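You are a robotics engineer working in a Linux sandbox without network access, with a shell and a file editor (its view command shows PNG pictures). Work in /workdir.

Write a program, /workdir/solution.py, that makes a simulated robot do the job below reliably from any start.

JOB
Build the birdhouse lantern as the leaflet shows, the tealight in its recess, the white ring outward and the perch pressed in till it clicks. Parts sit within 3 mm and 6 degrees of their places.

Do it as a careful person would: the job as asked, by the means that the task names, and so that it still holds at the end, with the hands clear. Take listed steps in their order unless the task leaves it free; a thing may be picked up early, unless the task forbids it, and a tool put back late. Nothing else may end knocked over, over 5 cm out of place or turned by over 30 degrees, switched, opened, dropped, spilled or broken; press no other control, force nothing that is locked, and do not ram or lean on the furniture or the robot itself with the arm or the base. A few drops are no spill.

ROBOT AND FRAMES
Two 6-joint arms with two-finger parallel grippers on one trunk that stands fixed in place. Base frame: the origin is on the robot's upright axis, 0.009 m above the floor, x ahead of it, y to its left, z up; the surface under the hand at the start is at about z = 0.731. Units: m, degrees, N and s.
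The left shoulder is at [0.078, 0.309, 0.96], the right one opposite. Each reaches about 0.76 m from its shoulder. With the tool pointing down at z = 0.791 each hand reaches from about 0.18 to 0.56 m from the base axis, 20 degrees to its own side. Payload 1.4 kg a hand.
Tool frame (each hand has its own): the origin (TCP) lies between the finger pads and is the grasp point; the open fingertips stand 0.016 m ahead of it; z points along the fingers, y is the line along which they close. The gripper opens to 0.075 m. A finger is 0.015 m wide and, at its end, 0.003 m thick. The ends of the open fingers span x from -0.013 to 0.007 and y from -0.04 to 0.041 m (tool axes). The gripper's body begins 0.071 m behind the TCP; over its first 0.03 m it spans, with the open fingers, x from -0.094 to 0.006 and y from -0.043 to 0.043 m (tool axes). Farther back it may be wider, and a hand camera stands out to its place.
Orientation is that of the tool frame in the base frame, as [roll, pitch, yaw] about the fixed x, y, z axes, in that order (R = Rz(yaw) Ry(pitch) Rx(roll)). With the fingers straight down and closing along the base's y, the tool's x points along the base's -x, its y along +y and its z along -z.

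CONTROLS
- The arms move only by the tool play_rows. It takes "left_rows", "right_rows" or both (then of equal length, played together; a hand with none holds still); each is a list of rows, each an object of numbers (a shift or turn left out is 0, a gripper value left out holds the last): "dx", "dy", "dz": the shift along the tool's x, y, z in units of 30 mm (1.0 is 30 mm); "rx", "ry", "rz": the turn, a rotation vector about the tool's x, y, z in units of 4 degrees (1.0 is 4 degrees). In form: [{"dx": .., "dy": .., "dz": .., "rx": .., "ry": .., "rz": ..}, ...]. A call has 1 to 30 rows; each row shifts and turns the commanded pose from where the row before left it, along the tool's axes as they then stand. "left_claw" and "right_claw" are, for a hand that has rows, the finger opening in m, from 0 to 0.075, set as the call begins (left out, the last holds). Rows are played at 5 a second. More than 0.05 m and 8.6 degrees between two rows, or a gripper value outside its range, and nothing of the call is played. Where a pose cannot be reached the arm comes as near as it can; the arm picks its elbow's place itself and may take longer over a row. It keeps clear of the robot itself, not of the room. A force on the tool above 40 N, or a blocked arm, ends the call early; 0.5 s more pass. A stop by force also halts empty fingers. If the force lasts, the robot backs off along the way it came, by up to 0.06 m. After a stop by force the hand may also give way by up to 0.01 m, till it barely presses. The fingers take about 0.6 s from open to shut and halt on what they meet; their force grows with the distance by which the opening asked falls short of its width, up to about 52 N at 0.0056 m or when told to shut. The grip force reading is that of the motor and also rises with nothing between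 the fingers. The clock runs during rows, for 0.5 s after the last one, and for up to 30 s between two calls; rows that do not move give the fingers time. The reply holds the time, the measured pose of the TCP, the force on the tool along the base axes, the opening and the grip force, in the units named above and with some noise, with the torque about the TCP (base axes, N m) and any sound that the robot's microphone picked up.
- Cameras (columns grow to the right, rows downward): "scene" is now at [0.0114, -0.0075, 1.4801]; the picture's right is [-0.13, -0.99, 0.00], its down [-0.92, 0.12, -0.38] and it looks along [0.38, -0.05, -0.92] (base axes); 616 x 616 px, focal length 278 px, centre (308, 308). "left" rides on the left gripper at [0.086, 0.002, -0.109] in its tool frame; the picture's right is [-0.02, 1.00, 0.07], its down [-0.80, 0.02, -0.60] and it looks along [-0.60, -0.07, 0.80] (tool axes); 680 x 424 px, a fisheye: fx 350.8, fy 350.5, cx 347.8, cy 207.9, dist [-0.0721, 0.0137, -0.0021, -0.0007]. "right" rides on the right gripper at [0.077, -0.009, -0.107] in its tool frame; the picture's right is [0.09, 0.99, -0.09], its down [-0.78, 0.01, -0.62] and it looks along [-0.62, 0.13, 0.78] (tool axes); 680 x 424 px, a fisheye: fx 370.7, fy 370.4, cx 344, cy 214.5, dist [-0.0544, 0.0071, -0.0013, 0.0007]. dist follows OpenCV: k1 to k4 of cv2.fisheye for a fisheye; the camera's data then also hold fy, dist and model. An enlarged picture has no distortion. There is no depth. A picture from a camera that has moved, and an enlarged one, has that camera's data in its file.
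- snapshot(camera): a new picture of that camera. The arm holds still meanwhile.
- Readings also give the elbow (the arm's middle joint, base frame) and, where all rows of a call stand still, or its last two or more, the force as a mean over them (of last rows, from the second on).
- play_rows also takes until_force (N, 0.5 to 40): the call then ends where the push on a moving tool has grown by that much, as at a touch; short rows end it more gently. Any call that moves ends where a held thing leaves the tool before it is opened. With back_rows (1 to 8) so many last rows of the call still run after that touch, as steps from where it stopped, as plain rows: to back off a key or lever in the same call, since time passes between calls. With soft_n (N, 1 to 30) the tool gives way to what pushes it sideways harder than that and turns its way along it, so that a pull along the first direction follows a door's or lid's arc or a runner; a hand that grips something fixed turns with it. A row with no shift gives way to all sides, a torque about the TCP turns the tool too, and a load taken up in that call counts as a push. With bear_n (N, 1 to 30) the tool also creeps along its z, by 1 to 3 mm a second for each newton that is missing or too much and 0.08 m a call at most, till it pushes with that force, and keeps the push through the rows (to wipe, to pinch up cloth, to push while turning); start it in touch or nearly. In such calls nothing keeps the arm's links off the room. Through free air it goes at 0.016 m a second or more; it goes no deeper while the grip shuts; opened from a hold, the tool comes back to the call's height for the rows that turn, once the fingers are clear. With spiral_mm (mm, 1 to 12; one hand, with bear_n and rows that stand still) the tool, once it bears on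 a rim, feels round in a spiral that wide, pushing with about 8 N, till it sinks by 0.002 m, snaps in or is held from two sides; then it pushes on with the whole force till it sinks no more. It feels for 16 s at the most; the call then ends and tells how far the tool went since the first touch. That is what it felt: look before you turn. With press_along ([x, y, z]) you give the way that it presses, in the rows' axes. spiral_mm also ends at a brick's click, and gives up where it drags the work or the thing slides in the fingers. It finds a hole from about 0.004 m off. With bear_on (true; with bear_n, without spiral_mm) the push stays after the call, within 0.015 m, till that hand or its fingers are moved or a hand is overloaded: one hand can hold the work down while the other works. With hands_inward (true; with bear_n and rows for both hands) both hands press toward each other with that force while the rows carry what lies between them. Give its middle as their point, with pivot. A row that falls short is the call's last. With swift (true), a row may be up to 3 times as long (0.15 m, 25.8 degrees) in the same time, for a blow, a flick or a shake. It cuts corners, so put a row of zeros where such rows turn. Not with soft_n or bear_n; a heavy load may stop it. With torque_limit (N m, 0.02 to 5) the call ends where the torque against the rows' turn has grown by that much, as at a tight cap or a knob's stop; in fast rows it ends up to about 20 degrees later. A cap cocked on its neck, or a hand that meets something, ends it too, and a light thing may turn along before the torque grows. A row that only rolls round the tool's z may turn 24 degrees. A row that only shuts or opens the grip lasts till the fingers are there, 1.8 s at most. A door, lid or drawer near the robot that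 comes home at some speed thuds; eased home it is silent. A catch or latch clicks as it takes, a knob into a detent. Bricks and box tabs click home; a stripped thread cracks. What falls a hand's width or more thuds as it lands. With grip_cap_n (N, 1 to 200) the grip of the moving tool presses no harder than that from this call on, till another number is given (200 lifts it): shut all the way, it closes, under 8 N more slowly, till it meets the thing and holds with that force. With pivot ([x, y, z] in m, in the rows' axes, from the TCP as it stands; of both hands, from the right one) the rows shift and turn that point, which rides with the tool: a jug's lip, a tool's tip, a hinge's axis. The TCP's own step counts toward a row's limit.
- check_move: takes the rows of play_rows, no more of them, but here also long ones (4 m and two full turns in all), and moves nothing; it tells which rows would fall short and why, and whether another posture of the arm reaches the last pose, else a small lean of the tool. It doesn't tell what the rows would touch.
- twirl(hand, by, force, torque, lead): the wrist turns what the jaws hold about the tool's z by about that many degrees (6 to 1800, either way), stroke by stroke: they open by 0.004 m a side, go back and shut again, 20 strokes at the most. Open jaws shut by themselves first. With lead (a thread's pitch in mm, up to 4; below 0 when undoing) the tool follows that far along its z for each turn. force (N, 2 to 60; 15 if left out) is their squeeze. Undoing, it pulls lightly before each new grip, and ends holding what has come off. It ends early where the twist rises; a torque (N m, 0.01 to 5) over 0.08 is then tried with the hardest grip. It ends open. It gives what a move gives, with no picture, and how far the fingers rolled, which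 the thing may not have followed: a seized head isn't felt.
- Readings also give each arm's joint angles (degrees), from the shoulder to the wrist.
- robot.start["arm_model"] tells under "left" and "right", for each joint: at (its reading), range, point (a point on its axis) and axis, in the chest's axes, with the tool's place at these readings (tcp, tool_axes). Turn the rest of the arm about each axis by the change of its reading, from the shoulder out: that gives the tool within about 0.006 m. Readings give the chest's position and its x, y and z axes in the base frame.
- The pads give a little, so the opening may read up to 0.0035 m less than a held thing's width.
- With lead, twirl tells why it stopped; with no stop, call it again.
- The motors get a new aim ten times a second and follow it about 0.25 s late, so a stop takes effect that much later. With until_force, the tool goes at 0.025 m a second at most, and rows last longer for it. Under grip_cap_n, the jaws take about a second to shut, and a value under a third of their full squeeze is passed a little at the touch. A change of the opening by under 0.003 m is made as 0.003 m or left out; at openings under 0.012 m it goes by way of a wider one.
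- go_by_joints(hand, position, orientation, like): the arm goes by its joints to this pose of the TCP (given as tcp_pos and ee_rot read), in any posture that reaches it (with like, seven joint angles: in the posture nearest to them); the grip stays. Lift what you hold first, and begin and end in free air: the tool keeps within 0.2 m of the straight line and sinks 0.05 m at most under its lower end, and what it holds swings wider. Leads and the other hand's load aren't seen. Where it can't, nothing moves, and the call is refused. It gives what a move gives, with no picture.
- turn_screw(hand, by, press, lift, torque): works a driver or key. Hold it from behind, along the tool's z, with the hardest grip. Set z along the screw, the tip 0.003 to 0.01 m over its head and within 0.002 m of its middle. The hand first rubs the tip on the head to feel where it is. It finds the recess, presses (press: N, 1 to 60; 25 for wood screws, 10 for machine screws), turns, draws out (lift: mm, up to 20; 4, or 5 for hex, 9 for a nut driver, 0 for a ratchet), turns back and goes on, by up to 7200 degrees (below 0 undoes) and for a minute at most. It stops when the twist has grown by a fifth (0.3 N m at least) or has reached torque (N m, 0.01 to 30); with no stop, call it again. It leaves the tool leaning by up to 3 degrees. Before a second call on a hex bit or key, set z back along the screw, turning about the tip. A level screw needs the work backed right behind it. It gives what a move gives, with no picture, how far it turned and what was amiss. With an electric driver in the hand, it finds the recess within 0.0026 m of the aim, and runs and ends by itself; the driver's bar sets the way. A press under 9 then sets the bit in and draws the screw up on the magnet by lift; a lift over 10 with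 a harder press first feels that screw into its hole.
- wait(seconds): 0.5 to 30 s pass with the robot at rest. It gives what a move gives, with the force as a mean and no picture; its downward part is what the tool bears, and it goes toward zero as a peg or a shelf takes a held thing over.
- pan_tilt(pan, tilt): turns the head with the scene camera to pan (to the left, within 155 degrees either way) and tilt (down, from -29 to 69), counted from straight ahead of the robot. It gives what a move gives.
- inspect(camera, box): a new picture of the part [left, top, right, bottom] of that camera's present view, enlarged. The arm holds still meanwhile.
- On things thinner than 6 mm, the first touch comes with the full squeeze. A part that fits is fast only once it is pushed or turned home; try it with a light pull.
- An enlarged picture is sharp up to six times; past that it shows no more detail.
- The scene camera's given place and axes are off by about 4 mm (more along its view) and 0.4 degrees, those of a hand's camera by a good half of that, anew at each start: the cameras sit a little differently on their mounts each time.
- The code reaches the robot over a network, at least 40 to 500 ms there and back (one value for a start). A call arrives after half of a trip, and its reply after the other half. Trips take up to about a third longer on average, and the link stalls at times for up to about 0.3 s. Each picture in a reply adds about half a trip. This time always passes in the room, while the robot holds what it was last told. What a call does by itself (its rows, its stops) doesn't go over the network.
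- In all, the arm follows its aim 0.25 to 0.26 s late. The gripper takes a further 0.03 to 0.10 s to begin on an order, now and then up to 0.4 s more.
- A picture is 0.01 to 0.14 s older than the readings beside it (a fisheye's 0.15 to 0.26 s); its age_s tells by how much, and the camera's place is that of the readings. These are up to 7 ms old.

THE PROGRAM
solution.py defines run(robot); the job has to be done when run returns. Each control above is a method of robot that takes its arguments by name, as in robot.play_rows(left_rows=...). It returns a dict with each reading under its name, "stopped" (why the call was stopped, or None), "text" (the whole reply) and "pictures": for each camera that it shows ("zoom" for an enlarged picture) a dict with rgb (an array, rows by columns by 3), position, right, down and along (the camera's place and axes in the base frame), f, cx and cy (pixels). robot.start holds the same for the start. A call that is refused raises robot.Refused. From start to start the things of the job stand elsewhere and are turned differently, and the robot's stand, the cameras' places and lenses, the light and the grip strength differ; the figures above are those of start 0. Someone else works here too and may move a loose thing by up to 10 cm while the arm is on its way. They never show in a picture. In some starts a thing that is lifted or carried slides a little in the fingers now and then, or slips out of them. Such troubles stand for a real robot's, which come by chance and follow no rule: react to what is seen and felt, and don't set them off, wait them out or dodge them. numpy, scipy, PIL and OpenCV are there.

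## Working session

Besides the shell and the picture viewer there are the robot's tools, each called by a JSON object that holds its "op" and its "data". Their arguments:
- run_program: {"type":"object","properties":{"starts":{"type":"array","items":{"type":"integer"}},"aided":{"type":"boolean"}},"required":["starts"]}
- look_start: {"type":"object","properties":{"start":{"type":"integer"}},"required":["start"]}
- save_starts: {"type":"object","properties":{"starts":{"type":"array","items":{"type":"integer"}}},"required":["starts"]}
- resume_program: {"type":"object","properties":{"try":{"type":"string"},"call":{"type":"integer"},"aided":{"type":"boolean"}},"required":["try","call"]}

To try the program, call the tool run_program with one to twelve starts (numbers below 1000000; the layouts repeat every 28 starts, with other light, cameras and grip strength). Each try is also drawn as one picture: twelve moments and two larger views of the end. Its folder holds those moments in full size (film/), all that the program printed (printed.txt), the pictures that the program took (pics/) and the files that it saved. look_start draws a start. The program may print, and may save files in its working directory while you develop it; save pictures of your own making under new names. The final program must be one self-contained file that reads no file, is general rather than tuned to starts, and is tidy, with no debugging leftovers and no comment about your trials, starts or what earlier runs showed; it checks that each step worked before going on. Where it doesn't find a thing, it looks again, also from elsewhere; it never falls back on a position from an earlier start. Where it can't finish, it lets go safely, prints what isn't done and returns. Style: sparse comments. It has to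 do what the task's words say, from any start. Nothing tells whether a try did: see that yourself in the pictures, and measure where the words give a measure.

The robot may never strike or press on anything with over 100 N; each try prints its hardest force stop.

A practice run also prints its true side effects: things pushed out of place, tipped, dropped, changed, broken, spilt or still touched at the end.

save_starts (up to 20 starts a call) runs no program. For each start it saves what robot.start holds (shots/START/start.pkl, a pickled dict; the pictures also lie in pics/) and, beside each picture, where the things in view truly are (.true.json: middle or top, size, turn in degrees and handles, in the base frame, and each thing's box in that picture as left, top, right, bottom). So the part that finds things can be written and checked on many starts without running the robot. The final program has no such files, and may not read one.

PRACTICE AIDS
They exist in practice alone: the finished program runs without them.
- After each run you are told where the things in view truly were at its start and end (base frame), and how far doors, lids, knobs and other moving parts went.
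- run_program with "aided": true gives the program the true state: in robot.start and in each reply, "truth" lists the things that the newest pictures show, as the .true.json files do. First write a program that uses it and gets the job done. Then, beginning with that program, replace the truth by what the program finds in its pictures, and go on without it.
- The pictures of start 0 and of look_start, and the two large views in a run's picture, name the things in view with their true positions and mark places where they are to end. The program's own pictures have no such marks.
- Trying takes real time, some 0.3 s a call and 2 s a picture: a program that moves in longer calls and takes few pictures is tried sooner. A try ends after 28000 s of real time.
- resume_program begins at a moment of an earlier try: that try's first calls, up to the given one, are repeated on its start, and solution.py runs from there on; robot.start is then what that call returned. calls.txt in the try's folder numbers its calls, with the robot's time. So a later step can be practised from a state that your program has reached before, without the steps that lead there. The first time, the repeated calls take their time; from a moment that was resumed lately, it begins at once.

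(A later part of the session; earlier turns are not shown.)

```bash
cd /workdir && sed -n 1,290p src/i_job.py
```

```text
# ---------------------------------------------------------------- the job

ORDER = ("tealight", "post", "low wall", "entrance wall", "gable wall", "perch", "roof", "bird")
TIPS = {"post": [(0, 0, -11)], "low wall": [(-34, 0, 0), (34, 0, 0)], "gable wall": [(-42, 0, 0), (42, 0, 0)],
        "entrance wall": [(-42, 0, 0), (42, 0, 0)], "roof": [(0, -42, 53), (0, 42, 53)], "perch": [(7, 0, 0)]}
PECKS = np.array([(0, 0)] * 4 + [(0, 1), (0, -1), (1, 0), (-1, 0), (0, 0), (0, 0), (0, 2), (0, -2)]) * 0.0006
MOST_SETBACKS, MOST_REPEATS, MOST_DRAGS, MOST_PUSH = 30, 6, 10, 31


def squeeze_for(part):
    return 6 if part.kind == "tealight" else 200


def tips_of(part):
    """The points of a part that go into its place first."""
    return np.array(TIPS.get(part.kind, [(0, 0, 0)])) * part.scale / 1000


def alike(A, B, within):
    """Whether two poses agree that closely, with a degree counting as a millimetre."""
    return norm(gap(A, B).reshape(2, 3) * [[1], [0.001 / DEG]]).max() < within


def draggable(part):
    return not (part.parent or part.askew or part.kind in ("post", "bird") and lean_of(part.T) < 45 * DEG)


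def sits_in(part):
    miss = gap(part.home, part.seat)
    return norm(miss[:3]) < 0.0026 and norm(miss[3:] * (1, 1, part.kind != "tealight")) < 6 * DEG


class Job:
    def __init__(self, robot):
        self.site = Site(robot)
        self.planner, self.mishaps = Planner(self.site), (Trouble, robot.Refused, ValueError)
        self.floor, self.front, self.hold, self.drags = None, 0, None, collections.Counter()

    # ---- where things belong

    def seats(self, kind):
        """The places for parts of that kind, each as the group of its equally good seats."""
        front, (wall,), (roof,) = self.front, self.site.all_of("entrance wall"), self.site.all_of("roof")
        parent = {"perch": wall, "bird": roof}.get(kind, self.floor)
        spots = {
            "tealight": [[(0, 0, 10.5, yaw) for yaw in range(0, 360, 45)]],
            "post": [[(x, y, 16, 180 + 90 * k)] for k, (x, y) in enumerate(SOCKETS)],
            "low wall": [[(x, 0, 16, yaw) for yaw in (90, -90)] for x in (50, -50)],
            "entrance wall": [[(0, 42 * front, 16, 90 + 90 * front)]],
            "gable wall": [[(0, -42 * front, 16, yaw) for yaw in (0, 180)]],
            "perch": [[(0, -2, 40, 90)]],
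            "roof": [[(0, 0, 87.3, yaw) for yaw in (0, 180)]],
            "bird": [[(0, 0, 63.8, 0 if wall.T[:3, 0] @ roof.T[:3, 0] > 0 else 180)]],
        }[kind]
        rolls = pose(R=turn(np.arange(0, 360, 60 if kind == "perch" else 360)[:, None] * DEG * X))
        return [[Part(kind, spot(*place, parent.scale) @ roll, parent.scale, parent) for place in group for roll in rolls]
                for group in spots]

    def house(self):
        return self.site.riders(self.floor)

    def loose(self, kind):
        return [part for part in self.site.all_of(kind) if self.floor not in part.chain]

    def free_seats(self, kind):
        return [group for group in self.seats(kind)
                if all(norm(part.origin - group[0].origin) > 0.01 for part in self.house() if part.kind == kind)]

    def next_plan(self, kind):
        loose, free = self.loose(kind), self.free_seats(kind)
        table = self.planner.plans([p for p in loose if p.held] or [p for p in loose if not p.lost] or loose, free)
        matchings = [[row[k] for row, k in zip(table, order)] for order in itertools.permutations(range(len(free)), len(table))]
        return min(min(matchings, key=lambda plans: sum(min(p.cost, 15) for p in plans)), key=lambda p: p.cost)

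    def rehearse(self, front, limit=np.inf):
        """The cost of the last steps with the entrance on that side of the floor, as far as it is under the limit."""
        self.front, total = front, 0
        before = [(part, part.parent, part.seat) for part in self.site.parts]
        for kind in ORDER[3:]:
            if total < limit:
                plan = self.next_plan(kind)
                total += min(plan.cost, STUCK_COST, plan.placing + (8 if draggable(plan.part) else np.inf))
            (part,), seat = self.site.all_of(kind), self.seats(kind)[0][0]
            part.parent, part.seat = seat.parent, seat.seat
        for part, parent, seat in before:
            part.parent, part.seat = parent, seat
        self.front = 0
        return total

    # ---- moving and taking

    def travel(self, arm, T):
        if norm(gap(arm.T, T)) > 0.002:
            if arm.play(self.planner.route(arm, T))["stopped"]:
                raise Trouble(f"the {arm.hand} arm met something on its way")
            arm.aim = nudged(arm.aim, 0.3 * gap(arm.aim, arm.read))

    def make_way(self, arm, focus, stations):
        """Sends the other hand to where it can watch the focus while this one goes through the stations."""
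        self.travel(arm.other, self.planner.lookout(arm.other, focus, np.array([arm.T, *stations])))

    def park(self):
        for arm in sorted(self.site.arms, key=lambda arm: -arm.origin[2]):
            swing, lift = (35, -5) if arm.load else (82, -20)
            self.travel(arm, tool_at(arm.hand, np.array([swing * SIDE[arm.hand], lift, -2 - lift, -20, 0, 0]) * DEG))

    def close_in(self, arm, part):
        """Looks at a part that the arm is about to touch."""
        if part.held:
            seen = self.site.look([part], self.site.arms, False, [part])
        else:
            seen = self.site.look(self.site.riders(part.chain[-1]), [arm], True, [part])
        if seen.get(part, 0) < SEEN:
            self.miss(part, f"the {part.kind} is not where it was")

    def miss(self, part, reason):
        if not part.held:
            part.lose()
        raise Trouble(reason)

    def clasp(self, arm, part, grasps, k, skew):
        """Brings the open fingers round the part and shuts them."""
        def goal(short=0.0):
            T = self.planner.floored(grasps.skewed(part, k, *skew)[0])
            return T @ pose(-Z * short) if held else backed(T, short)

        held, yaw, opening, self.hold = part.held, skew[0], grasps.skewed(part, k, *skew)[1], grasps.T[k]
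        if opening < arm.opening:
            arm.grip(opening)
        self.travel(arm, goal(STANDOFF))
        arm.grip(opening)
        planned = goal()
        self.close_in(arm, part)
        in_reach = alike(arm.T, goal(STANDOFF), 0.025) and min(joint_room(arm.hand, goal(d)) for d in (0, 0.025)) > DEG
        if not in_reach or skew[1] and not alike(planned, goal(), 0.006):
            raise Surprise(f"the {part.kind} has shifted")
        arm.move(goal(0.025))
        self.site.look([part], self.site.arms if held else [arm], False)
        arm.steer(goal())
        if abs(yaw) > 6 * DEG:
            arm.grip(0, 7)
        arm.grip(0, squeeze_for(part))
        if not max(grasps.widths[k] - 0.0045, 0.001) < arm.opening < grasps.widths[k] + 0.004 + 0.03 * abs(yaw):
            self.miss(part, f"the fingers missed the {part.kind}")
        if part.kind in WALLS and not held:
            part.chain[-1].put(skewed(part.chain[-1].T, apply(part.T, grasps.contacts[k]), yaw))

    def take(self, arm, part, grasps, k, skew=(0, 0)):
        self.clasp(arm, part, grasps, k, skew)
        part.lodge(arm, inverse(self.planner.floored(part.T @ self.hold)) @ part.T)

    def fetch(self, plan):
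        """Picks the part up and passes it on as planned. Gives the arm that then holds it."""
        arm, part, grasps = plan.arm, plan.part, plan.grasps
        self.hold = grasps.T[plan.holds[0]]
        if part.parent is not arm:
            places = [part] if plan.meetings else [part, plan.seat]
            self.make_way(arm, entry_of(plan.seat), [place.T @ self.hold for place in places])
            self.take(arm, part, grasps, plan.holds[0], plan.skew)
            arm.move(shifted(arm.T, Z * LIFT), 0.007)
            for seat, *_ in self.seats(part.kind):
                self.draw_back(arm, seat)
            self.check_hold(arm)
        for k, meeting in zip(plan.holds[1:], plan.meetings):
            self.make_way(arm, meeting[:3, 3], [meeting])
            self.travel(arm, meeting)
            self.take(arm.other, part, grasps, k)
            arm.grip(arm.opening + SPARE)
            arm.move(arm.T @ pose(-Z * STANDOFF))
            arm = arm.other
            self.check_hold(arm)
        return arm

    def check_hold(self, arm, setting=()):
        """Finds how the part sits in the hand: by its own camera, or by all of them in a setting of other parts."""
        part = arm.load
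        seen = self.site.look([*setting, part], self.site.arms if setting else [arm], bool(setting), [part])
        if seen.get(part, 1) < SEEN or not alike(inverse(part.seat), self.hold, 0.01):
            raise Surprise(f"the {part.kind} does not sit in the hand as planned")

    # ---- rearranging

    def shove(self, plan):
        """Slides a thing over the bench, gripping it or a part that stands in it."""
        arm, part, root = plan.arm, plan.part, plan.part.chain[-1]
        grip = inverse(root.T) @ part.T @ plan.grasps.T[plan.holds[0]]
        self.make_way(arm, root.middle, slide_way(root.T, plan.seat.T) @ grip)
        self.clasp(arm, part, plan.grasps, plan.holds[0], plan.skew)
        start = arm.T
        for T in slide_way(root.T, plan.seat.T)[1:] @ inverse(root.T) @ start:
            arm.move(T, 0.003)
        root.put(slide_way(root.T, arm.T @ inverse(start) @ root.T)[-1])
        arm.play([nudged(arm.aim, 0.7 * gap(arm.aim, arm.read))])
        arm.grip(arm.opening + SPARE)
        arm.move(backed(arm.T, STANDOFF))
        self.review()

    def rearrange(self, root, burden, bearable):
        """Shoves a thing to where the coming steps are easier. Tells whether it did."""
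        if self.drags[root] >= MOST_DRAGS or any(arm.load for arm in self.site.arms) or burden(np.inf) < bearable:
            return False
        if plan := self.planner.shove(root, burden):
            self.drags[root] += 1
            self.shove(plan)
        return bool(plan)

    def make_room(self, rack, burden):
        """Shoves the house or the roof out of the way that the rack has to go. Tells whether it did."""
        movable = [self.floor, *self.loose("roof")]
        if plan := self.planner.shove(rack, burden, movable):
            points = apply(slide_way(rack.T, plan.seat.T), rack.shape.points * rack.scale)
            thing = min(movable, key=lambda thing: thing.distance(points).min())
            return self.rearrange(thing, lambda _: STUCK_COST * (thing.distance(points).min() < 0.018), 1)
        return False

    def set_down(self, arm, place):
        part = arm.load
        self.make_way(arm, place.origin, [place.T @ self.hold])
        self.travel(arm, shifted(place.T, Z * HOVER) @ inverse(part.seat))
        self.check_hold(arm, [self.floor])
        self.release(arm, place)
        self.close_in(arm, part)

    def release(self, arm, place):
        arm.steer(shifted(place.T, Z * 0.006) @ inverse(arm.load.seat))
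        arm.move(shifted(place.T, -Z * 0.002) @ inverse(arm.load.seat), 0.002)
        arm.load.lodge(None, place.seat)
        arm.grip(arm.opening + SPARE)
        arm.move(backed(arm.T, STANDOFF))

    def lay_aside(self, arm):
        """Lays the arm's load on the bench however it hangs in the fingers."""
        part, place = arm.load, self.planner.free_place(arm)
        above = shifted(place.T, Z * HOVER) @ inverse(part.seat)
        self.make_way(arm, place.origin, [above])
        self.travel(arm, above)
        self.release(arm, place)
        part.lose()

    def drag(self, arm, part, T, shift):
        """Slides a part over the bench by a fingertip on its top."""
        touch = Body(inverse(part.T) @ T, part)
        self.make_way(arm, part.middle, [T, swept(arm.hand, T, shift)])
        arm.grip(0)
        self.travel(arm, shifted(T, Z * HOVER))
        for height in (0.008, 0.002):
            self.close_in(arm, part)
            arm.steer(shifted(touch.T, Z * height))
        lead = lead_for(arm.hand, arm.read, -4 * Z * (part.kind != "tealight")) - np.r_[Z, 0 * Z] * 0.003
        arm.play(nudged(arm.aim, np.linspace(0.2, 1, 5)[:, None] * lead))
        arm.play(swept(arm.hand, arm.aim, np.linspace(0, 1, 30)[:, None] * shift))
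        arm.play(nudged(arm.aim, np.linspace(0.2, 1, 5)[:, None] * gap(arm.aim, shifted(arm.read, Z * HOVER))))
        part.seat = shifted(part.seat, shift)
        self.review()

    def bring_nearer(self, plan):
        """Slides the part to where it is easier to take. Tells whether there was such a place."""
        part, planner = plan.part, self.planner
        if not draggable(part) or plan.cost <= plan.placing + DRAG_COST + 1 or self.drags[part] >= MOST_DRAGS:
            return False
        home, grasps = part.seat, Grasps(part)

        def after(shift, cost):
            part.seat = shifted(home, shift)
            result, part.seat = cost(), home
            return result + 10 * norm(shift)

        def picking():
            return min(planner.picks(arm, part, grasps)[0].min() for arm in self.site.arms)

        best, choice = plan.cost - 1, None
        for shift in sorted(planner.shifts(part), key=lambda shift: after(shift, picking))[:8]:
            cost = DRAG_COST + after(shift, lambda: self.next_plan(part.kind).cost)
            if cost > best + 1:
                break
            for share, more in ((1, 0), (0.5, DRAG_COST)):
                if cost + more < best:
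                    extra, arm, T = planner.drag(part, share * shift)
                    if cost + more + extra / 2 < best:
                        best, choice = cost + more + extra / 2, (arm, part, T, share * shift)
        if choice:
            self.drags[part] += 1
            self.drag(*choice)
        return bool(choice)

    # ---- putting in

    def aim_for(self, seat):
```

```bash
cd /workdir && sed -n 290,570p src/i_job.py
```

```text
    def aim_for(self, seat):
        """Sets a wall's seat between the grooves as the posts truly stand."""
        if seat.kind in WALLS:
            posts = [part for part in self.house() if part.kind == "post"]
            grooves = np.concatenate([post.place([(0.008, 0, 0.08), (0, 0.008, 0.08)]) for post in posts])
            a, b = (grooves[norm(grooves - tip).argmin()] for tip in apply(seat.T, tips_of(seat)))
            seat.put(upright((a + b) / 2 - Z * depth_of(seat), np.arctan2(*(b - a)[1::-1])))

    def watch(self, arm, seat, touching=False):
        """Looks at the house and the held part. Gives how far the part's tips are from their places.

        The perch is mostly hidden at its hole, so it counts as firm in the hand.
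        """
        part, firm = arm.load, seat.kind == "perch"
        seen = self.site.look([*self.house(), part], self.site.arms, not touching, [] if firm else [part], touching)
        self.aim_for(seat)
        misses = apply(part.T, tips_of(part)) - apply(seat.T, tips_of(part))
        self.site.reckon()
        if max(seen.pop(part, 0), firm) < SEEN or max(seen.values(), default=0) < SEEN:
            raise Trouble(f"the {part.kind} or its place is not where it should be")
        if not alike(inverse(part.seat), self.hold, 0.013):
            raise Surprise(f"the {part.kind} has slid in the hand")
        return misses

    def peck(self, arm, seat):
        """Lines the held part up with its place and sets it a little way in, again and again till it goes."""
        part, depth, way = arm.load, depth_of(seat), way_out(seat)
        across = 2 * np.array([np.cross(Z, way), Z]) if part.kind == "perch" else seat.T[:3, :2].T
        dip, drift = min(0.007, 0.8 * depth), np.zeros(3)
        for offset in PECKS:
            aside, tips = offset @ across - drift, apply(part.seat, tips_of(part))
            arm.steer(tool_for(part, seat, depth + 0.005), tips)
            self.watch(arm, seat)
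            arm.steer(shifted(tool_for(part, seat, depth + 0.0015), aside), tips, 0.0003, 6)
            inside = shifted(tool_for(part, seat, depth - dip), aside)
            for _ in range(2):
                if met := arm.move(inside, 0.0012, until_force=7)["stopped"]:
                    arm.ease(*unit(across))
                    arm.move(shifted(arm.T, -way * 0.002), 0.001)
                misses = self.watch(arm, seat, True)
                sunk = depth - (misses @ way).max()
                if sunk > 0.4 * dip:
                    return
                if met or sunk < 0.001:
                    break
                inside = shifted(arm.T, way * (sunk - dip))
            drift = np.clip(0.8 * drift + 0.45 * np.cross(way, np.cross(misses.mean(0), way)), -0.002, 0.002)
            arm.move(shifted(arm.T, way * 0.005), 0.003)
        raise Trouble(f"the {part.kind} does not go in")

    def lower(self, arm, seat, slide):
        """Takes the part down into its place in stages, easing it sideways where it binds."""
        part, depth = arm.load, depth_of(seat)
        self.make_way(arm, entry_of(seat), [tool_for(part, seat, height) for height in (0, depth + HOVER)])
        self.travel(arm, tool_for(part, seat, depth + HOVER))
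        self.watch(arm, seat)
        self.peck(arm, seat)
        for height in np.arange(depth - 0.02, slide + 0.008, -0.022):
            arm.ease(seat.T[:3, 1])
            arm.move(tool_for(part, seat, height), 0.005, until_force=9)
        for _ in range(5):
            arm.move(tool_for(part, seat, slide - 0.0005), 0.003, until_force=9)
            misses = self.watch(arm, seat, True)
            if misses[:, 2].max() < slide + 0.0025:
                return misses
            arm.ease(seat.T[:3, 0], seat.T[:3, 1])
        raise Trouble(f"the {part.kind} sticks")

    def centre_roof(self, arm, seat, misses):
        """Nothing guides the roof along its ridge, so it is slid to the middle: by itself, or by the bird in it."""
        for _ in range(5):
            ridge = self.floor.T[:3, 1]
            off = (misses.mean(0) if seat.kind == "roof" else seat.parent.origin - self.floor.origin) @ ridge
            if abs(off) < 0.001:
                break
            arm.steer(shifted(arm.T, Z * max(0.001 - misses[:, 2].min(), 0) - 0.9 * off * ridge), within=0.0003)
            misses = self.watch(arm, seat, True)

    def back_up(self, arm, seat):
        """Sets the arm's shut fingers against the gable wall, right behind the perch. Gives their place on it."""
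        (wall,), way = self.site.all_of("gable wall"), way_out(seat)
        cost, T = self.planner.backing(arm, seat, [*self.site.things, arm.other])
        if not np.isfinite(cost):
            raise Trouble("the house can't be held from behind")
        back = Body(inverse(wall.T) @ T, wall)
        arm.grip(0)
        self.travel(arm, shifted(back.T, -way * HOVER))
        self.watch(arm.other, seat)
        arm.steer(shifted(back.T, -way * 0.0015))
        return back

    def squeeze(self, arm, seat, back):
        """Lets both hands push harder and harder along the perch's line. Tells whether it clicked."""
        arms, ways = (arm, arm.other), np.outer((-1, 1), way_out(seat))
        for step in range(30):
            if step % 3 == 2:
                self.watch(arm, seat, True)
            errors = np.array([gap(arm.T, tool_for(arm.load, seat, 0)), gap(arm.other.T, back.T)])
            errors[:, :3] -= ways * (errors[:, :3] * ways).sum() / 2
            reply = arm.play(*([nudged(a.aim, 0.7 * error + lead_for(a.hand, a.read, 1.8 * way))]
                               for a, error, way in zip(arms, errors, ways)))
            if "click" in reply["text"] or "snap" in reply["text"]:
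                return True
            if reply["stopped"] or (arm.force - arm.other.force) @ ways[1] > 2 * MOST_PUSH:
                break
        return False

    def press(self, arm, seat):
        """Pushes the perch home while the other hand backs the house."""
        part, depth, way = arm.load, depth_of(seat), way_out(seat)
        shown = shifted(tool_for(part, seat, depth + HOVER), Z * SHOWN)
        self.make_way(arm, (shown @ part.seat)[:3, 3], [shown])
        self.travel(arm, shown)
        self.check_hold(arm, self.house())
        self.travel(arm, tool_for(part, seat, depth + HOVER))
        back = self.back_up(arm.other, seat)
        try:
            self.peck(arm, seat)
            clicked = self.squeeze(arm, seat, back)
        finally:
            arm.play(*(nudged(a.aim, np.linspace(0.1, 1, 10)[:, None] * gap(a.aim, a.read)) for a in (arm, arm.other)))
            arm.other.move(shifted(arm.other.T, -way * HOVER))
        if not clicked:
            raise Trouble("the perch did not click")

    def draw_back(self, arm, seat):
        """Takes a held part that is at its place out of it again."""
        if arm.load:
            way, step = way_out(seat), gap(arm.load.T, drawn_out(seat, depth_of(seat) + HOVER))[:3]
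            if step @ way > 0 and norm(np.cross(step, way)) < 0.02:
                arm.move(shifted(arm.T, way * (step @ way)), 0.006)

    def put_in(self, arm, seat, slide):
        part = arm.load
        try:
            if part.kind == "perch":
                self.press(arm, seat)
            else:
                misses = self.lower(arm, seat, slide)
                if part.kind in ("roof", "bird"):
                    self.centre_roof(arm, seat, misses)
        except Trouble:
            self.draw_back(arm, seat)
            raise
        part.lodge(seat.parent, seat.seat, seat.seat)
        arm.grip(arm.opening + SPARE - 0.003)
        arm.move(backed(arm.T, 0.035))
        for again in (False, True):
            if again:
                part.seat = seat.seat
                self.make_way(arm.other, part.middle, [])
            seen = self.site.look(self.house(), self.site.arms, again, [part])
            if part.kind == "perch" or seen.get(part, 0) > SEEN and all(map(sits_in, part.chain[:-1])):
                return
        self.miss(part, f"the {part.kind} did not stay in its place")

    # ---- searching

    def surveys(self, first):
        """The given survey, then those that the hands' cameras make from above the bench."""
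        yield first
        for arm in [arm for arm in self.site.arms if not arm.load]:
            for swing in (20, -15, -50):
                with contextlib.suppress(Trouble):
                    self.travel(arm, tool_at(arm.hand, np.array([swing * SIDE[arm.hand], 22, -8, -14, 0, 0]) * DEG))
                    yield from self.site.glance(arm)
            self.park()

    def hunt(self, part, scene):
        """Searches for a lost part, first in the scene camera's survey."""
        found, traces = [(FOUND, None)], Traces(self.site, scene, part.kind) if part.haunts else None
        for survey in self.surveys(scene):
            survey.traces = traces
            for batch in survey.sightings(part):
                found = best_first(found + batch)
                if found[0][0] > LIKELY:
                    return found[0][1]
        return found[0][1]

    def review(self):
        """Backs off and finds out how things stand."""
        for arm in self.site.arms:
            if not arm.load and arm.squeezing and arm.opening > 0.001:
                arm.grip(arm.opening + 0.012)
        self.park()
        scene = self.site.recheck()
        for part in [part for part in self.site.parts if part.lost]:
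            if match := self.hunt(part, scene):
                part.lodge(match.parent, match.seat)
                part.askew, part.signs = match.askew, match.signs
                scene.blockers.append(part)

    # ---- the course of the work

    def step(self, kind):
        """Does the next thing that gets a part of this kind nearer to its place."""
        if all(part.lost for part in self.loose(kind)):
            raise Trouble(f"the {kind} is not to be found")
        rack = next((part.parent for part in self.loose(kind) if part.parent and not part.held), None)
        burden = functools.partial(self.planner.burden, rack, kind)
        if rack and self.rearrange(rack, burden, ASTRAY_COST if self.drags[rack] else 7):
            return
        if kind == "entrance wall" and not self.front:
            if self.rearrange(self.floor, lambda limit: min(self.rehearse(front, limit) for front in (1, -1)), 24):
                return
            self.front = min((1, -1), key=self.rehearse)
        plan = self.next_plan(kind)
        if self.bring_nearer(plan):
            return
        if not np.isfinite(plan.cost):
            if plan.part.held:
                self.lay_aside(plan.part.parent)
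            elif rack and self.make_room(rack, burden):
                return
            raise Trouble(f"there is no way to take the {kind} to its place")
        try:
            arm = self.fetch(plan)
            if plan.seat.parent:
                self.put_in(arm, plan.seat, plan.slide)
                self.planner.flops.clear()
            else:
                self.set_down(arm, plan.seat)
        except Trouble as trouble:
            if not isinstance(trouble, Surprise):
                self.planner.flops.append(self.hold)
            raise

    def undone(self):
        return [kind for kind in ORDER if not self.floor or self.loose(kind)]

    def prepare(self):
        self.park()
        self.site.find_kit()
        self.floor = self.site.parts[0]
        for arm in self.site.arms:
            self.site.calibrate(arm)

    def build(self):
        setbacks, sure = collections.Counter(), not any(part.lost for part in self.site.parts)
        while self.undone() or not sure:
            try:
                if sure:
                    self.step(self.undone()[0])
                    sure = bool(self.undone())
                else:
                    self.review()
                    sure = True
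            except self.mishaps as mishap:
                print("Setback:", mishap)
                setbacks[str(mishap)] += 1
                if setbacks[str(mishap)] > MOST_REPEATS or setbacks.total() > MOST_SETBACKS:
                    raise
                sure = isinstance(mishap, Surprise)

    def stand_down(self):
        """Empties the hands and takes them clear of the bench."""
        for arm in self.site.arms:
            with contextlib.suppress(*self.mishaps):
                if arm.load:
                    self.lay_aside(arm)
                elif arm.squeezing:
                    arm.grip(arm.opening + 0.012)
        with contextlib.suppress(*self.mishaps):
            self.park()


def run(robot):
    job = Job(robot)
    try:
        job.prepare()
        job.build()
    except job.mishaps as mishap:
        print("Giving up:", mishap)
    finally:
        job.stand_down()
    print("Not in place: " + ", ".join(job.undone()) if job.undone() else "The lantern is built.")
```

```bash
cd /workdir && sleep 560; cat tmp/o1 tmp/o2
```

```text
0 1.000 fl98 ga50/21 wa91 po74 ro76/27 bi90/00 pe92/39 te81/38 3 23s
1 1.000 fl97 ga51/27 wa87 po71 ro86/32 bi66 pe90/38 te76/32 3 22s
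2 0.985 fl98 ga54/26 wa81 po92 ro85/27 bi96/00 pe92/44 te81/41 3 21s
3 0.997 fl99 ga48/25 wa78 po94 ro83/26 bi73/22 pe90/34 te88/28 2 22s
4 0.982 fl99 ga44/24 wa76 po83 ro93/24 bi93/18 pe91/46 te82/37 3 25s
5 0.991 fl99 ga58/20 wa84 po81 ro96/22 bi92 pe93/30 te84/58 3 20s
6 0.998 fl97 ga44/27 wa90 po85 ro89/29 bi93/20 pe88/34 te81/37 2 23s
7 0.993 fl99 ga49/37 wa92 po83 ro95/34 bi68/00 pe88/48 te80/30 3 19s
8 0.999 fl98 ga58/29 wa87 po80 ro92/28 bi84 pe91/40 te82/36 3 24s
9 0.977 fl99 ga47/26 wa87 po77 ro77/24 bi77/00 pe94/35 te86/52 3 23s
10 0.993 fl99 ga45/30 wa87 po67 ro94/30 bi88/17 pe96/42 te76/30 3 52s
11 0.978 fl99 ga46/21 wa93 po82 ro90/29 bi72/00 pe95/30 te85/39 3 21s
12 1.000 fl98 ga46/21 wa77 po86 ro93/26 bi78/00 pe90/35 te82/39 3 26s
13 0.986 fl99 ga57/25 wa88 po93 ro81/28 bi88 pe93/51 te84/32 2 57s
14 0.986 fl98 ga57/21 wa89 po72 ro72/21 bi77/34 pe89/36 te84/35 3 21s
15 0.993 fl98 ga45/28 wa77 po86 ro93/27 bi64 pe91/55 te83/34 2 20s
16 0.992 fl98 ga61/24 wa82 po89 ro93/32 bi79/00 pe95/40 te84/35 2 23s
17 0.991 fl97 ga59/20 wa83 po81 ro95/09 bi89/07 pe92/25 te77/19 2 17s
18 0.993 fl97 ga51/22 wa81 po64 ro88/26 bi73/16 pe86/30 te80/32 3 19s
20 0.987 fl98 ga53/29 wa84 po82 ro83/27 bi67/17 pe90/31 te86/29 3 17s
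21 0.995 fl97 ga47/22 wa94 po77 ro88/22 bi77/15 pe91/56 te84/25 3 23s
22 0.986 fl98 ga40/20 wa80 po86 ro92/33 bi73 pe92/40 te75/25 2 21s
23 0.993 fl99 ga46/21 wa86 po87 ro94/31 bi76 pe91/30 te78/33 3 26s
24 0.991 fl98 ga56/31 wa86 po84 ro86/26 bi76/19 pe89/69 te82/31 3 65s
25 0.990 fl98 ga48/23 wa93 po86 ro87/39 bi78/30 pe93/41 te78/45 1 22s
27 0.998 fl97 ga52/25 wa87 po82 ro93/21 bi91 pe90/45 te74/28 3 22s
35 0.998 fl98 ga52/24 wa92 po78 ro92/30 bi71/14 pe88/36 te76/32 3 52s
36 0.992 fl99 ga45/24 wa87 po82 ro91/24 bi81/00 pe92/56 te85/36 2 20s
Traceback (most recent call last):
  File "/workdir/tmp/surv.py", line 7, in <module>
    t=time.time(); S,L,P,sc,s=load_survey(f); w=S.wide; ps,L=S.kit(); bad=[]
                                                             ~~~~~^^
  File "/workdir/src/f_find.py", line 340, in kit
    eye, (floor,) = self.map.origin, surest(self.find("floor", 1.0, rise=35, enough=0.85), "floor", SURE)
                                     ~~~~~~^^^^^^^^^^^^^^^^^^^^^^^^^^^^^^^^^^^^^^^^^^^^^^^^^^^^^^^^^^^^^^
  File "/workdir/tmp/surv.py", line 5, in surest
    def surest(x,n,*a): SC[n[:4]]='%.2f'%max(e[0] for e in x); return _s(x,n,*a)
                                                                      ~~^^^^^^^^
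  File "/workdir/src/f_find.py", line 50, in surest
    raise Trouble(f"the {name} is not in sight")
Trouble: the floor is not in sight
```

```bash
cd /workdir && cat exp/hook.py exp/t2.py; cat tmp/fake.py; cat tools/brief.sh tools/sum.sh
```

```text
# ================================================================ dev hooks
import pickle, time, traceback, copyreg
np.set_printoptions(precision=4, suppress=True, linewidth=200)
def mm(g): return '[%.1f %.1f %.1f | %.1f %.1f %.1f]'%(*(g[:3]*1000),*(g[3:6]/DEG))
def freeze(o,memo):
    if isinstance(o,(Body,Errors,Site,Job,Planner,Clutter,Survey)):
        if id(o) in memo: return memo[id(o)][0]
        d={'__c':type(o).__name__}; memo[id(o)]=(d,o)
        for k,v in o.__dict__.items():
            if k in('robot','colours','shape','mishaps','traces','map') or k=='tiles' or k=='first_survey' and not memo.get('full'): continue
            d[k]=cv2.imencode('.jpg',v,[1,96,cv2.IMWRITE_JPEG_SAMPLING_FACTOR,cv2.IMWRITE_JPEG_SAMPLING_FACTOR_444] if o.dist is None and (o.f[0]>340 or o.size[0]!=616) else [1,10])[1] if k=='rgb' else freeze(v,memo)
        return d
    if isinstance(o,(list,tuple)): return type(o)(freeze(v,memo) for v in o)
    if isinstance(o,dict): return {'__d':freeze(list(o.items()),memo)}
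    return o
def thaw(d,memo,robot=None):
    if isinstance(d,dict) and '__c' in d:
        if id(d) in memo: return memo[id(d)]
        o=memo[id(d)]=object.__new__(globals()[d['__c']])
        for k,v in d.items():
            if k!='__c': setattr(o,k,thaw(v,memo,robot))
        if isinstance(o,View): View.__init__(o,cv2.imdecode(o.rgb,1),o.seat,o.f,o.centre,o.dist,o.parent)
        if isinstance(o,Part): o.__dict__={**Part(o.kind,o.seat).__dict__,**o.__dict__}
        if isinstance(o,(Arm,Site)): o.robot=robot
        if isinstance(o,Site): o.__dict__.setdefault('clutter',[])
        if isinstance(o,Job): o.mishaps=(Trouble,)
        return o
    if isinstance(d,(list,tuple)): return type(d)(thaw(v,memo,robot) for v in d)
    if isinstance(d,dict): return dict(thaw(d['__d'],memo,robot))
    return d
LOG={'n':0,'calls':0,'t0':time.time(),'job':None}
def wrap_method(cls,name,before=None,after=None):
    old=getattr(cls,name)
    def new(self,*a,**k):
        c=before(self,*a,**k) if before else None
        r=old(self,*a,**k)
        if after: after(self,r,c,*a,**k)
        return r
    setattr(cls,name,new)
def short(p): return p.kind[:3]+('R' if 'rack' in p.kind else '')+('*' if isinstance(p.parent,Arm) else '')
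def hooks():
    import builtins; f=open('log.txt','w'); globals()['print']=lambda *a,**k: builtins.print(*a,**{**k,'file':f,'flush':True})
    def sb(s,*a,**k):
        LOG['n']+=1; pickle.dump(freeze((LOG['job'],a),{}),open('look%03d.pkl'%LOG['n'],'wb')); return [x.T for x in s.arms],{p:p.seat for p in s.parts}
    def sa(s,r,c,views,parts,unsure,*a):
        print(' L%d c%d'%(LOG['n'],LOG['calls']),''.join(v.chain[-1].hand[0] if v.parent else 's' for v in views),' '.join('%s%.0f'%(short(p),q*100) for p,q in r.items()),
              *[x.hand[0]+mm(gap(T,x.T)) for x,T in zip(s.arms,c[0]) if norm(gap(T,x.T)[:3])>.0015],*[short(p)+mm(gap(c[1][p],p.seat)) for p in parts if p in c[1] and (p in unsure or norm(gap(c[1][p],p.seat)[:3])>.0012)])
    wrap_method(Site,'study',sb,sa)
    wrap_method(Site,'register',None,lambda s,r,c,v,*a:r or print('  view dropped',v.chain[-1].hand if v.parent else 'scene'))
    def pa(s,p,c,*a):
        G=p.grasps.T[p.holds]; pit=lambda T:round(np.degrees(np.arctan2(-T[2,0],-T[2,2])))
        print('PLAN c%d t%.0f cpu%.0f'%(LOG['calls'],time.time()-LOG['t0'],time.process_time()),p.part.kind,'%.1f'%p.cost,p.arm.hand,(p.grasps.contacts[p.holds]*1000).round().tolist(),'pitch',pit(p.part.T@G[0]),pit(p.seat.T@G[-1]),'skew','%d/%d'%tuple(np.round(p.skew/DEG)),'slide',p.slide,(p.seat.seat[:2,3]*1000).round(),'' if p.seat.parent else 'RELAY')
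    for name in ('step','review','press'): wrap_method(Job,name,lambda s,*a:pickle.dump(freeze((s,a),{'full':1}),open('job%03d.pkl'%LOG['calls'],'wb')))
    wrap_method(Job,'fetch',lambda s,p:pa(s,p,0))
    wrap_method(Job,'drag',lambda s,arm,root,T,shift:(print('DRAG c%d'%LOG['calls'],root.kind,arm.hand,(shift*1000).round()[:2]),root.T)[1],lambda s,r,c,arm,root,*a:print('dragged',mm(gap(c,root.T))))
    def ha(s,m,c,part,scene): print('HUNT c%d'%LOG['calls'],part.kind,*LOG.pop('sight',[]),*((m.parent and m.parent.kind,(m.middle*1000).round(),'lean %.0f'%(lean_of(m.T)/DEG),'askew'*m.askew) if m else ['NONE']),'%.0fs'%(time.process_time()-c))
    wrap_method(Job,'hunt',lambda *a:time.process_time(),ha)
    def sightings(s,part,old=Survey.sightings):
        LOG.setdefault('sight',[]).append('/')
        for b in old(s,part): LOG['sight'].append('%.0f'%(100*max([q for q,_ in b],default=0))); yield b
    Survey.sightings=sightings
    wrap_method(Job,'lay_aside',lambda s,a:print('ASIDE c%d'%LOG['calls'],a.load.kind))
    xy=lambda g:'(%.0f %.0f %.0f)'%(*g[:2]*1000,g[5]/DEG)
    wrap_method(Job,'shove',lambda s,p:(print('SHOVE c%d'%LOG['calls'],p.seat.kind,p.part.kind[:3],p.arm.hand[0],'%.1f'%p.cost,xy(gap(s.site.first_places[p.part.chain[-1]].T,p.seat.T))),p.part.chain[-1])[1],lambda s,_,r,p:print('shoved',xy(gap(s.site.first_places[r].T,r.T))))
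    def wa(s,r,c,arm,seat,*a,**k):
        part=arm.load; way=way_out(seat); F=np.column_stack([np.cross(Z, way), Z, way]) if part.kind == "perch" else seat.T[:3, :3]
        miss=r
        print('   miss',*(((miss-way*depth_of(seat))@F)*1000).round(1).tolist(),(gap(seat.T, part.T)[3:]@F/DEG).round(1).tolist(),(arm.force@F).round().astype(int).tolist())
    wrap_method(Job,'watch',None,wa)
    wrap_method(Arm,'grip',None,lambda s,r,c,o,*a:o==0 and print('  grip c%d %.1f mm %.1f N'%(LOG['calls'],s.opening*1000,r[s.hand+'_grasp_force'])))
    wrap_method(Job,'__init__',lambda s,*a:LOG.update(job=s))
class Spy:
    def __init__(self,robot): self.r=robot; self.start=robot.start; self.Refused=robot.Refused
    def __getattr__(self,n):
        def call(**k):
            r=getattr(self.r,n)(**k); LOG['calls']+=1
            if n=='play_rows': LOG.setdefault('trace',{})[LOG['calls']]={**{k:v for k,v in r.items() if k not in('pictures','text')},**{a.hand+'_aim':a.aim for a in LOG['job'].site.arms}}
            odd=[l for l in r['text'].split('\n') if not l.startswith(('time','left_','right_','chest','head','left joints','right joints')) and l.strip()] if n=='play_rows' else []
            if r['stopped'] or odd: print('  !c%d'%LOG['calls'],' '.join(odd).replace('approached as far as the arm can','')[:260])
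            return r
        return call
def resumed(robot,path):
    o=thaw(pickle.load(open('/workdir/runs/'+path,'rb')),{},Spy(robot)); job=o[0] if isinstance(o,tuple) else o; LOG['job']=job
    for a in job.site.arms: a.note(robot.start)
    return job
def dump_end(job): pickle.dump(LOG.get('trace'),open('trace.pkl','wb')); pickle.dump(freeze(job,{'full':1}),open('end.pkl','wb')); print('END calls',LOG['calls'],'scale %.3f level %.4f'%(job.site.scale,job.site.level))
def oops():
    import sys; e=sys.exc_info()[1]; print('TROUBLE',e) if isinstance(e,Trouble) else print(traceback.format_exc()[-500:])
def run(robot):
    hooks(); job=Job(Spy(robot)); job.mishaps=(Trouble,); globals().update(MOST_SETBACKS=9,MOST_REPEATS=2)
    try: job.prepare(); job.build()
    except Exception: oops()
    try: job.stand_down()
    except Exception: oops()
    print('UNDONE',job.undone()); dump_end(job)

def truth(job):
    for cam in ('left','scene'):
        r=job.site.robot.snapshot(camera=cam); T=r['truth']; T=T['things'] if isinstance(T,dict) and 'things' in T else T
        for t in T:
            if 'teal' in t['name']: return np.array(t['centre'])
def trial(job,a,t,local,force,shift,opening=0,rows=20):
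    b=truth(job); out=unit((t.origin-arm_base(a.hand))*(1,1,0)); side=np.cross(Z,out)
    p=t.origin+(out*local[0]+side*local[1]+Z*local[2])/1000; shift=(out*shift[0]+side*shift[1])/1000
    c,T=job.planner.touches(a,p[None],-Z,job.site.things); c=c+3*(T[:,2,1]>0); T=T[c.argmin()]; touch=Body(inverse(t.T)@T,t)
    a.grip(opening); job.travel(a,shifted(T,Z*HOVER))
    for h in (0.008,0.002): job.close_in(a,t); a.steer(shifted(touch.T,Z*h))
    z0=a.read[2,3]; f0=a.force
    if force:
        lead=lead_for(a.hand,a.read,-force*Z)-np.r_[Z,0*Z]*0.003; a.play(nudged(a.aim,np.linspace(0.2,1,5)[:,None]*lead))
    z1=a.read[2,3]; f1=a.force; tip=apply(a.read,Z*FINGERTIP); m=truth(job)
    job.site.picture(a,t.corners)
    a.play(swept(a.hand,a.aim,np.linspace(0,1,rows)[:,None]*shift)); tip=apply(a.read,Z*FINGERTIP)-tip; f2=a.force
    job.site.picture(a,t.corners)
    a.play(nudged(a.aim,np.linspace(0.2,1,5)[:,None]*gap(a.aim,shifted(a.read,Z*0.03))))
    e=truth(job); t.seat=shifted(t.seat,e-b); F=np.array([out,side,Z])*1000
    print('T',local,force,'cost %.1f dip %.0f ytilt %.0f'%(c.min(),np.degrees(np.arcsin(-T[2,2])),np.degrees(np.arcsin(T[2,1]))),'sank %.1f'%((z0-z1)*1000),f0.round(),f1.round(),f2.round(),'press',(F@(m-b)).round(),'tip',(F@tip).round(),'moved',(F@(e-m)).round())
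def run(robot):
    hooks(); job=resumed(robot,'042_start11/job017.pkl'); LOG['calls']=17; a,b=job.site.arms; (t,)=job.site.all_of('tealight')
    try:
        job.make_way(b,job.floor.middle,[]); job.site.look([job.floor,*job.site.all_of('roof'),*job.site.riders(job.site.all_of('post rack')[0])],[a])
        trial(job,a,t,(8,-17,22),0,(0,35))
        trial(job,a,t,(0,-10,18.6),4,(0,-25))
        trial(job,a,t,(0,10,18.6),4,(-20,0))
        trial(job,a,t,(0,10,18.6),2,(0,25))
        trial(job,a,t,(0,10,18.6),2,(-20,0))
    except Exception: oops()
    dump_end(job)
"kinematic stand-in: fake.py [starts] [from=kind]"
exec(open('/workdir/tools/dev.py').read())
OUT=[]; W={'w':0}
class Fake:
    Refused=ZeroDivisionError
    def __init__(s,n):
        s.start=pickle.load(open(f'/workdir/shots/{n}/start.pkl','rb')); s.T={h:tool_of(s.start,h) for h in HANDS}; s.o={h:.075 for h in HANDS}; s.t=0
    def play_rows(s,**k):
        r={'stopped':None,'text':'heard: snap'}
        for h in HANDS:
            for row in k.get(h+'_rows',()):
                v=np.array(list(row.values())); assert norm(v[:3])*.03<=.05 and norm(v[3:])*4<=8.6,v
                s.T[h]=s.T[h]@pose(v[:3]*.03,turn(v[3:]*4*DEG)); s.t+=.2
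                if joint_room(h,s.T[h])<-2*DEG and OUT[-1:]!=['LIMIT']: OUT.append('LIMIT')
            if h+'_claw' in k: s.o[h]=k[h+'_claw'] or (W['w'] or (s.o[h] if W['job'].site.arms[HANDS.index(h)].load else 0))
            r|={h+'_tcp_pos':s.T[h][:3,3],h+'_ee_rot':Rotation.from_matrix(s.T[h][:3,:3]).as_euler('xyz',degrees=True),h+'_grip_width':s.o[h],h+'_wrist_force':[0,0,0],h+'_wrist_torque':[0,0,0]}
        return r
def make_job(s):
    job=W['job']=Job(Fake(s)); P,sc,z0=truth_parts(s); site=job.site; site.parts=list(P.values()); site.scale=sc; site.level=z0; job.floor=P['floor']
    for k,p in P.items():
        if p.kind=='post': p.ride(P['post rack'])
        if p.kind in WALLS: p.ride(P['wall rack'])
    f=f'/workdir/tmp/leaf{s}.pkl'
    if not os.path.exists(f): pickle.dump([(l.seat,l.scale) for l in find_leaflets(site.head,z0)],open(f,'wb'))
    site.leaflets=[Part('leaflet',*a) for a in pickle.load(open(f,'rb'))]
    if os.path.exists(f:=f'/workdir/tmp/clut{s}.pkl'): site.clutter=[object.__new__(Clutter)]; site.clutter[0].__dict__=pickle.load(open(f,'rb'))
    site.first_places={p:p.at(p.T) for p in site.parts if not p.parent}
    return job
def text(p):
    G=p.grasps.T[p.holds]; pit=lambda T:round(np.degrees(np.arctan2(-T[2,0],-T[2,2])))
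    return '%s:%s%s%.1f(%d,%d%s%s)'%(p.part.kind[:2],p.arm.hand[0],'>'*len(p.meetings)+'_'*(not p.seat.parent),p.cost,pit(p.part.T@G[0]),pit(p.seat.T@G[-1]),(' sk%d/%d'%tuple(np.round(p.skew/DEG)) if p.skew.any() else '')+' EDGE'*int(p.part.kind in WALLS and p.grasps.widths[p.holds].max()>.01),' sl%d'%(p.slide*1000) if p.slide else '')
Site.look=lambda s,parts,*a,**k:{p:1.0 for p in parts}
def pre(s,arm,part,grasps,k,*a): W['w']=grasps.widths[k]
wrap_method(Job,'clasp',pre,lambda *a:W.update(w=0))
wrap_method(Job,'fetch',lambda s,p:OUT.append(text(p) if p.cost>1.5 or 'all' in sys.argv else p.part.kind[0]))
Site.recheck=lambda *a:None
wrap_method(Job,'drag',lambda s,arm,root,T,shift:OUT.append('DRAG(%s %d %d)'%(root.kind[:3],*(shift[:2]*1000))))
wrap_method(Job,'shove',lambda s,p:OUT.append('SHOVE(%s by %s %s%.1f: %.0f %.0f %.0f)'%(p.seat.kind[:4],p.part.kind[:3],p.arm.hand[0],p.cost,*((g:=gap(s.site.first_places[p.part.chain[-1]].T,p.seat.T))[:2]*1000),g[5]/DEG)))
SAFE=[]
wrap_method(Planner,'safety',None,lambda s,r,*a:SAFE.append(r))
wrap_method(Planner,'route',lambda *a:SAFE.clear(),lambda s,r,c,arm,T:max(SAFE)<0 and OUT.append('tight%s%.0f'%(arm.hand[0],max(SAFE)*1000)))
_print=print
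def print(*a,**k):
    if not str(a[0]).startswith('   press'): _print(*a,**k)
def teleport(job,kind):
    if kind=='entrance wall' and not job.front: job.front=min((1,-1),key=job.rehearse)
    part=([p for p in job.loose(kind) if isinstance(p.parent,Arm)] or job.loose(kind))[0]; seat=job.free_seats(kind)[0][0]
    part.parent,part.seat,part.home=seat.parent,seat.seat,seat.seat
    for a in job.site.arms: a.load=None
def reset(job):
    for a in job.site.arms:
        a.aim=job.site.robot.T[a.hand]=tool_at(a.hand, np.array([82 * SIDE[a.hand], -20, 18, -20, 0, 0]) * DEG); a.note(job.site.robot.play_rows())
if __name__=='__main__':
  only=[a for a in sys.argv[1:] if not a.isdigit() and a!='all']
  for s in [int(a) for a in sys.argv[1:] if a.isdigit()] or range(28):
    job=make_job(s); OUT.clear(); t=time.time(); reset(job)
    while job.undone() and len(OUT)<40:
        kind=job.undone()[0]
        if only and kind[:3] not in only: teleport(job,kind); continue
        try: job.step(kind)
        except Trouble as e:
            OUT.append('<<%s>>'%str(e).upper()); teleport(job,kind); reset(job); job.planner.flops.clear()
    print(s,*OUT,*['ASTRAY' for r in job.site.parts if 'rack' in r.kind and job.planner.burden(r,0,0)],'%.0fs'%(time.time()-t),flush=True)
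sed -E 's/ [tplegrb]( [tplegrb])* / /g; s/ sl[12]\)/)/g; s/ [a-z]{2}:[lr]>*[12]\.[0-9]\([^)]*\)//g'
#!/bin/bash
# sum.sh <start|folder>... : only plans, setbacks, stops
for s in "$@"; do d=$(ls -d /workdir/runs/*_start$s /workdir/runs/$s 2>/dev/null | tail -1); echo "== $(basename $d)"
python3 - $d/log.txt <<'PY'
import sys,re
out=[];L=0;reach=0
for l in open(sys.argv[1]):
    l=l.rstrip()
    if m:=re.match(r' L(\d+)',l): L=int(m[1])
    elif m:=re.match(r'PLAN c(\d+) t\d+ cpu\d+ (...).*? ([\d.]+) (l|r)\w+ (\[\[.*\]\]) pitch (\S+) (\S+) skew (\S+) slide (\S+)',l):
        out.append('|L%d %s%s %s%s%s'%(L+1,m[2],m[3],m[4],'>'*m[5].count('], ['),(' sk'+m[8] if m[8]!='0/0' else '')+'_'*('RELAY' in l)))
    elif 'out of reach :' in l:
        j=re.search(r'joint (\d)',l); t='J'+(j[1] if j else '?')
        if out[-1]!=t: out.append(t)
    elif l.startswith('  !'):
        l=re.sub(r'stops so far: \d+, the hardest at \d+ N','',l); t=re.sub(r'stopped in row \d+ \(\w+ hand\): the force on the tool changed by.*got','',l).strip()
        if len(t)>7: out.append(t[:90])
    elif l.startswith(('   miss','   press','  grip','  view','front')): pass
    else: out.append(('@L%d '%L if l.startswith(('Setback','TROUBLE')) else '')+l.strip()[:110])
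print(' '.join(out))
PY
done
```

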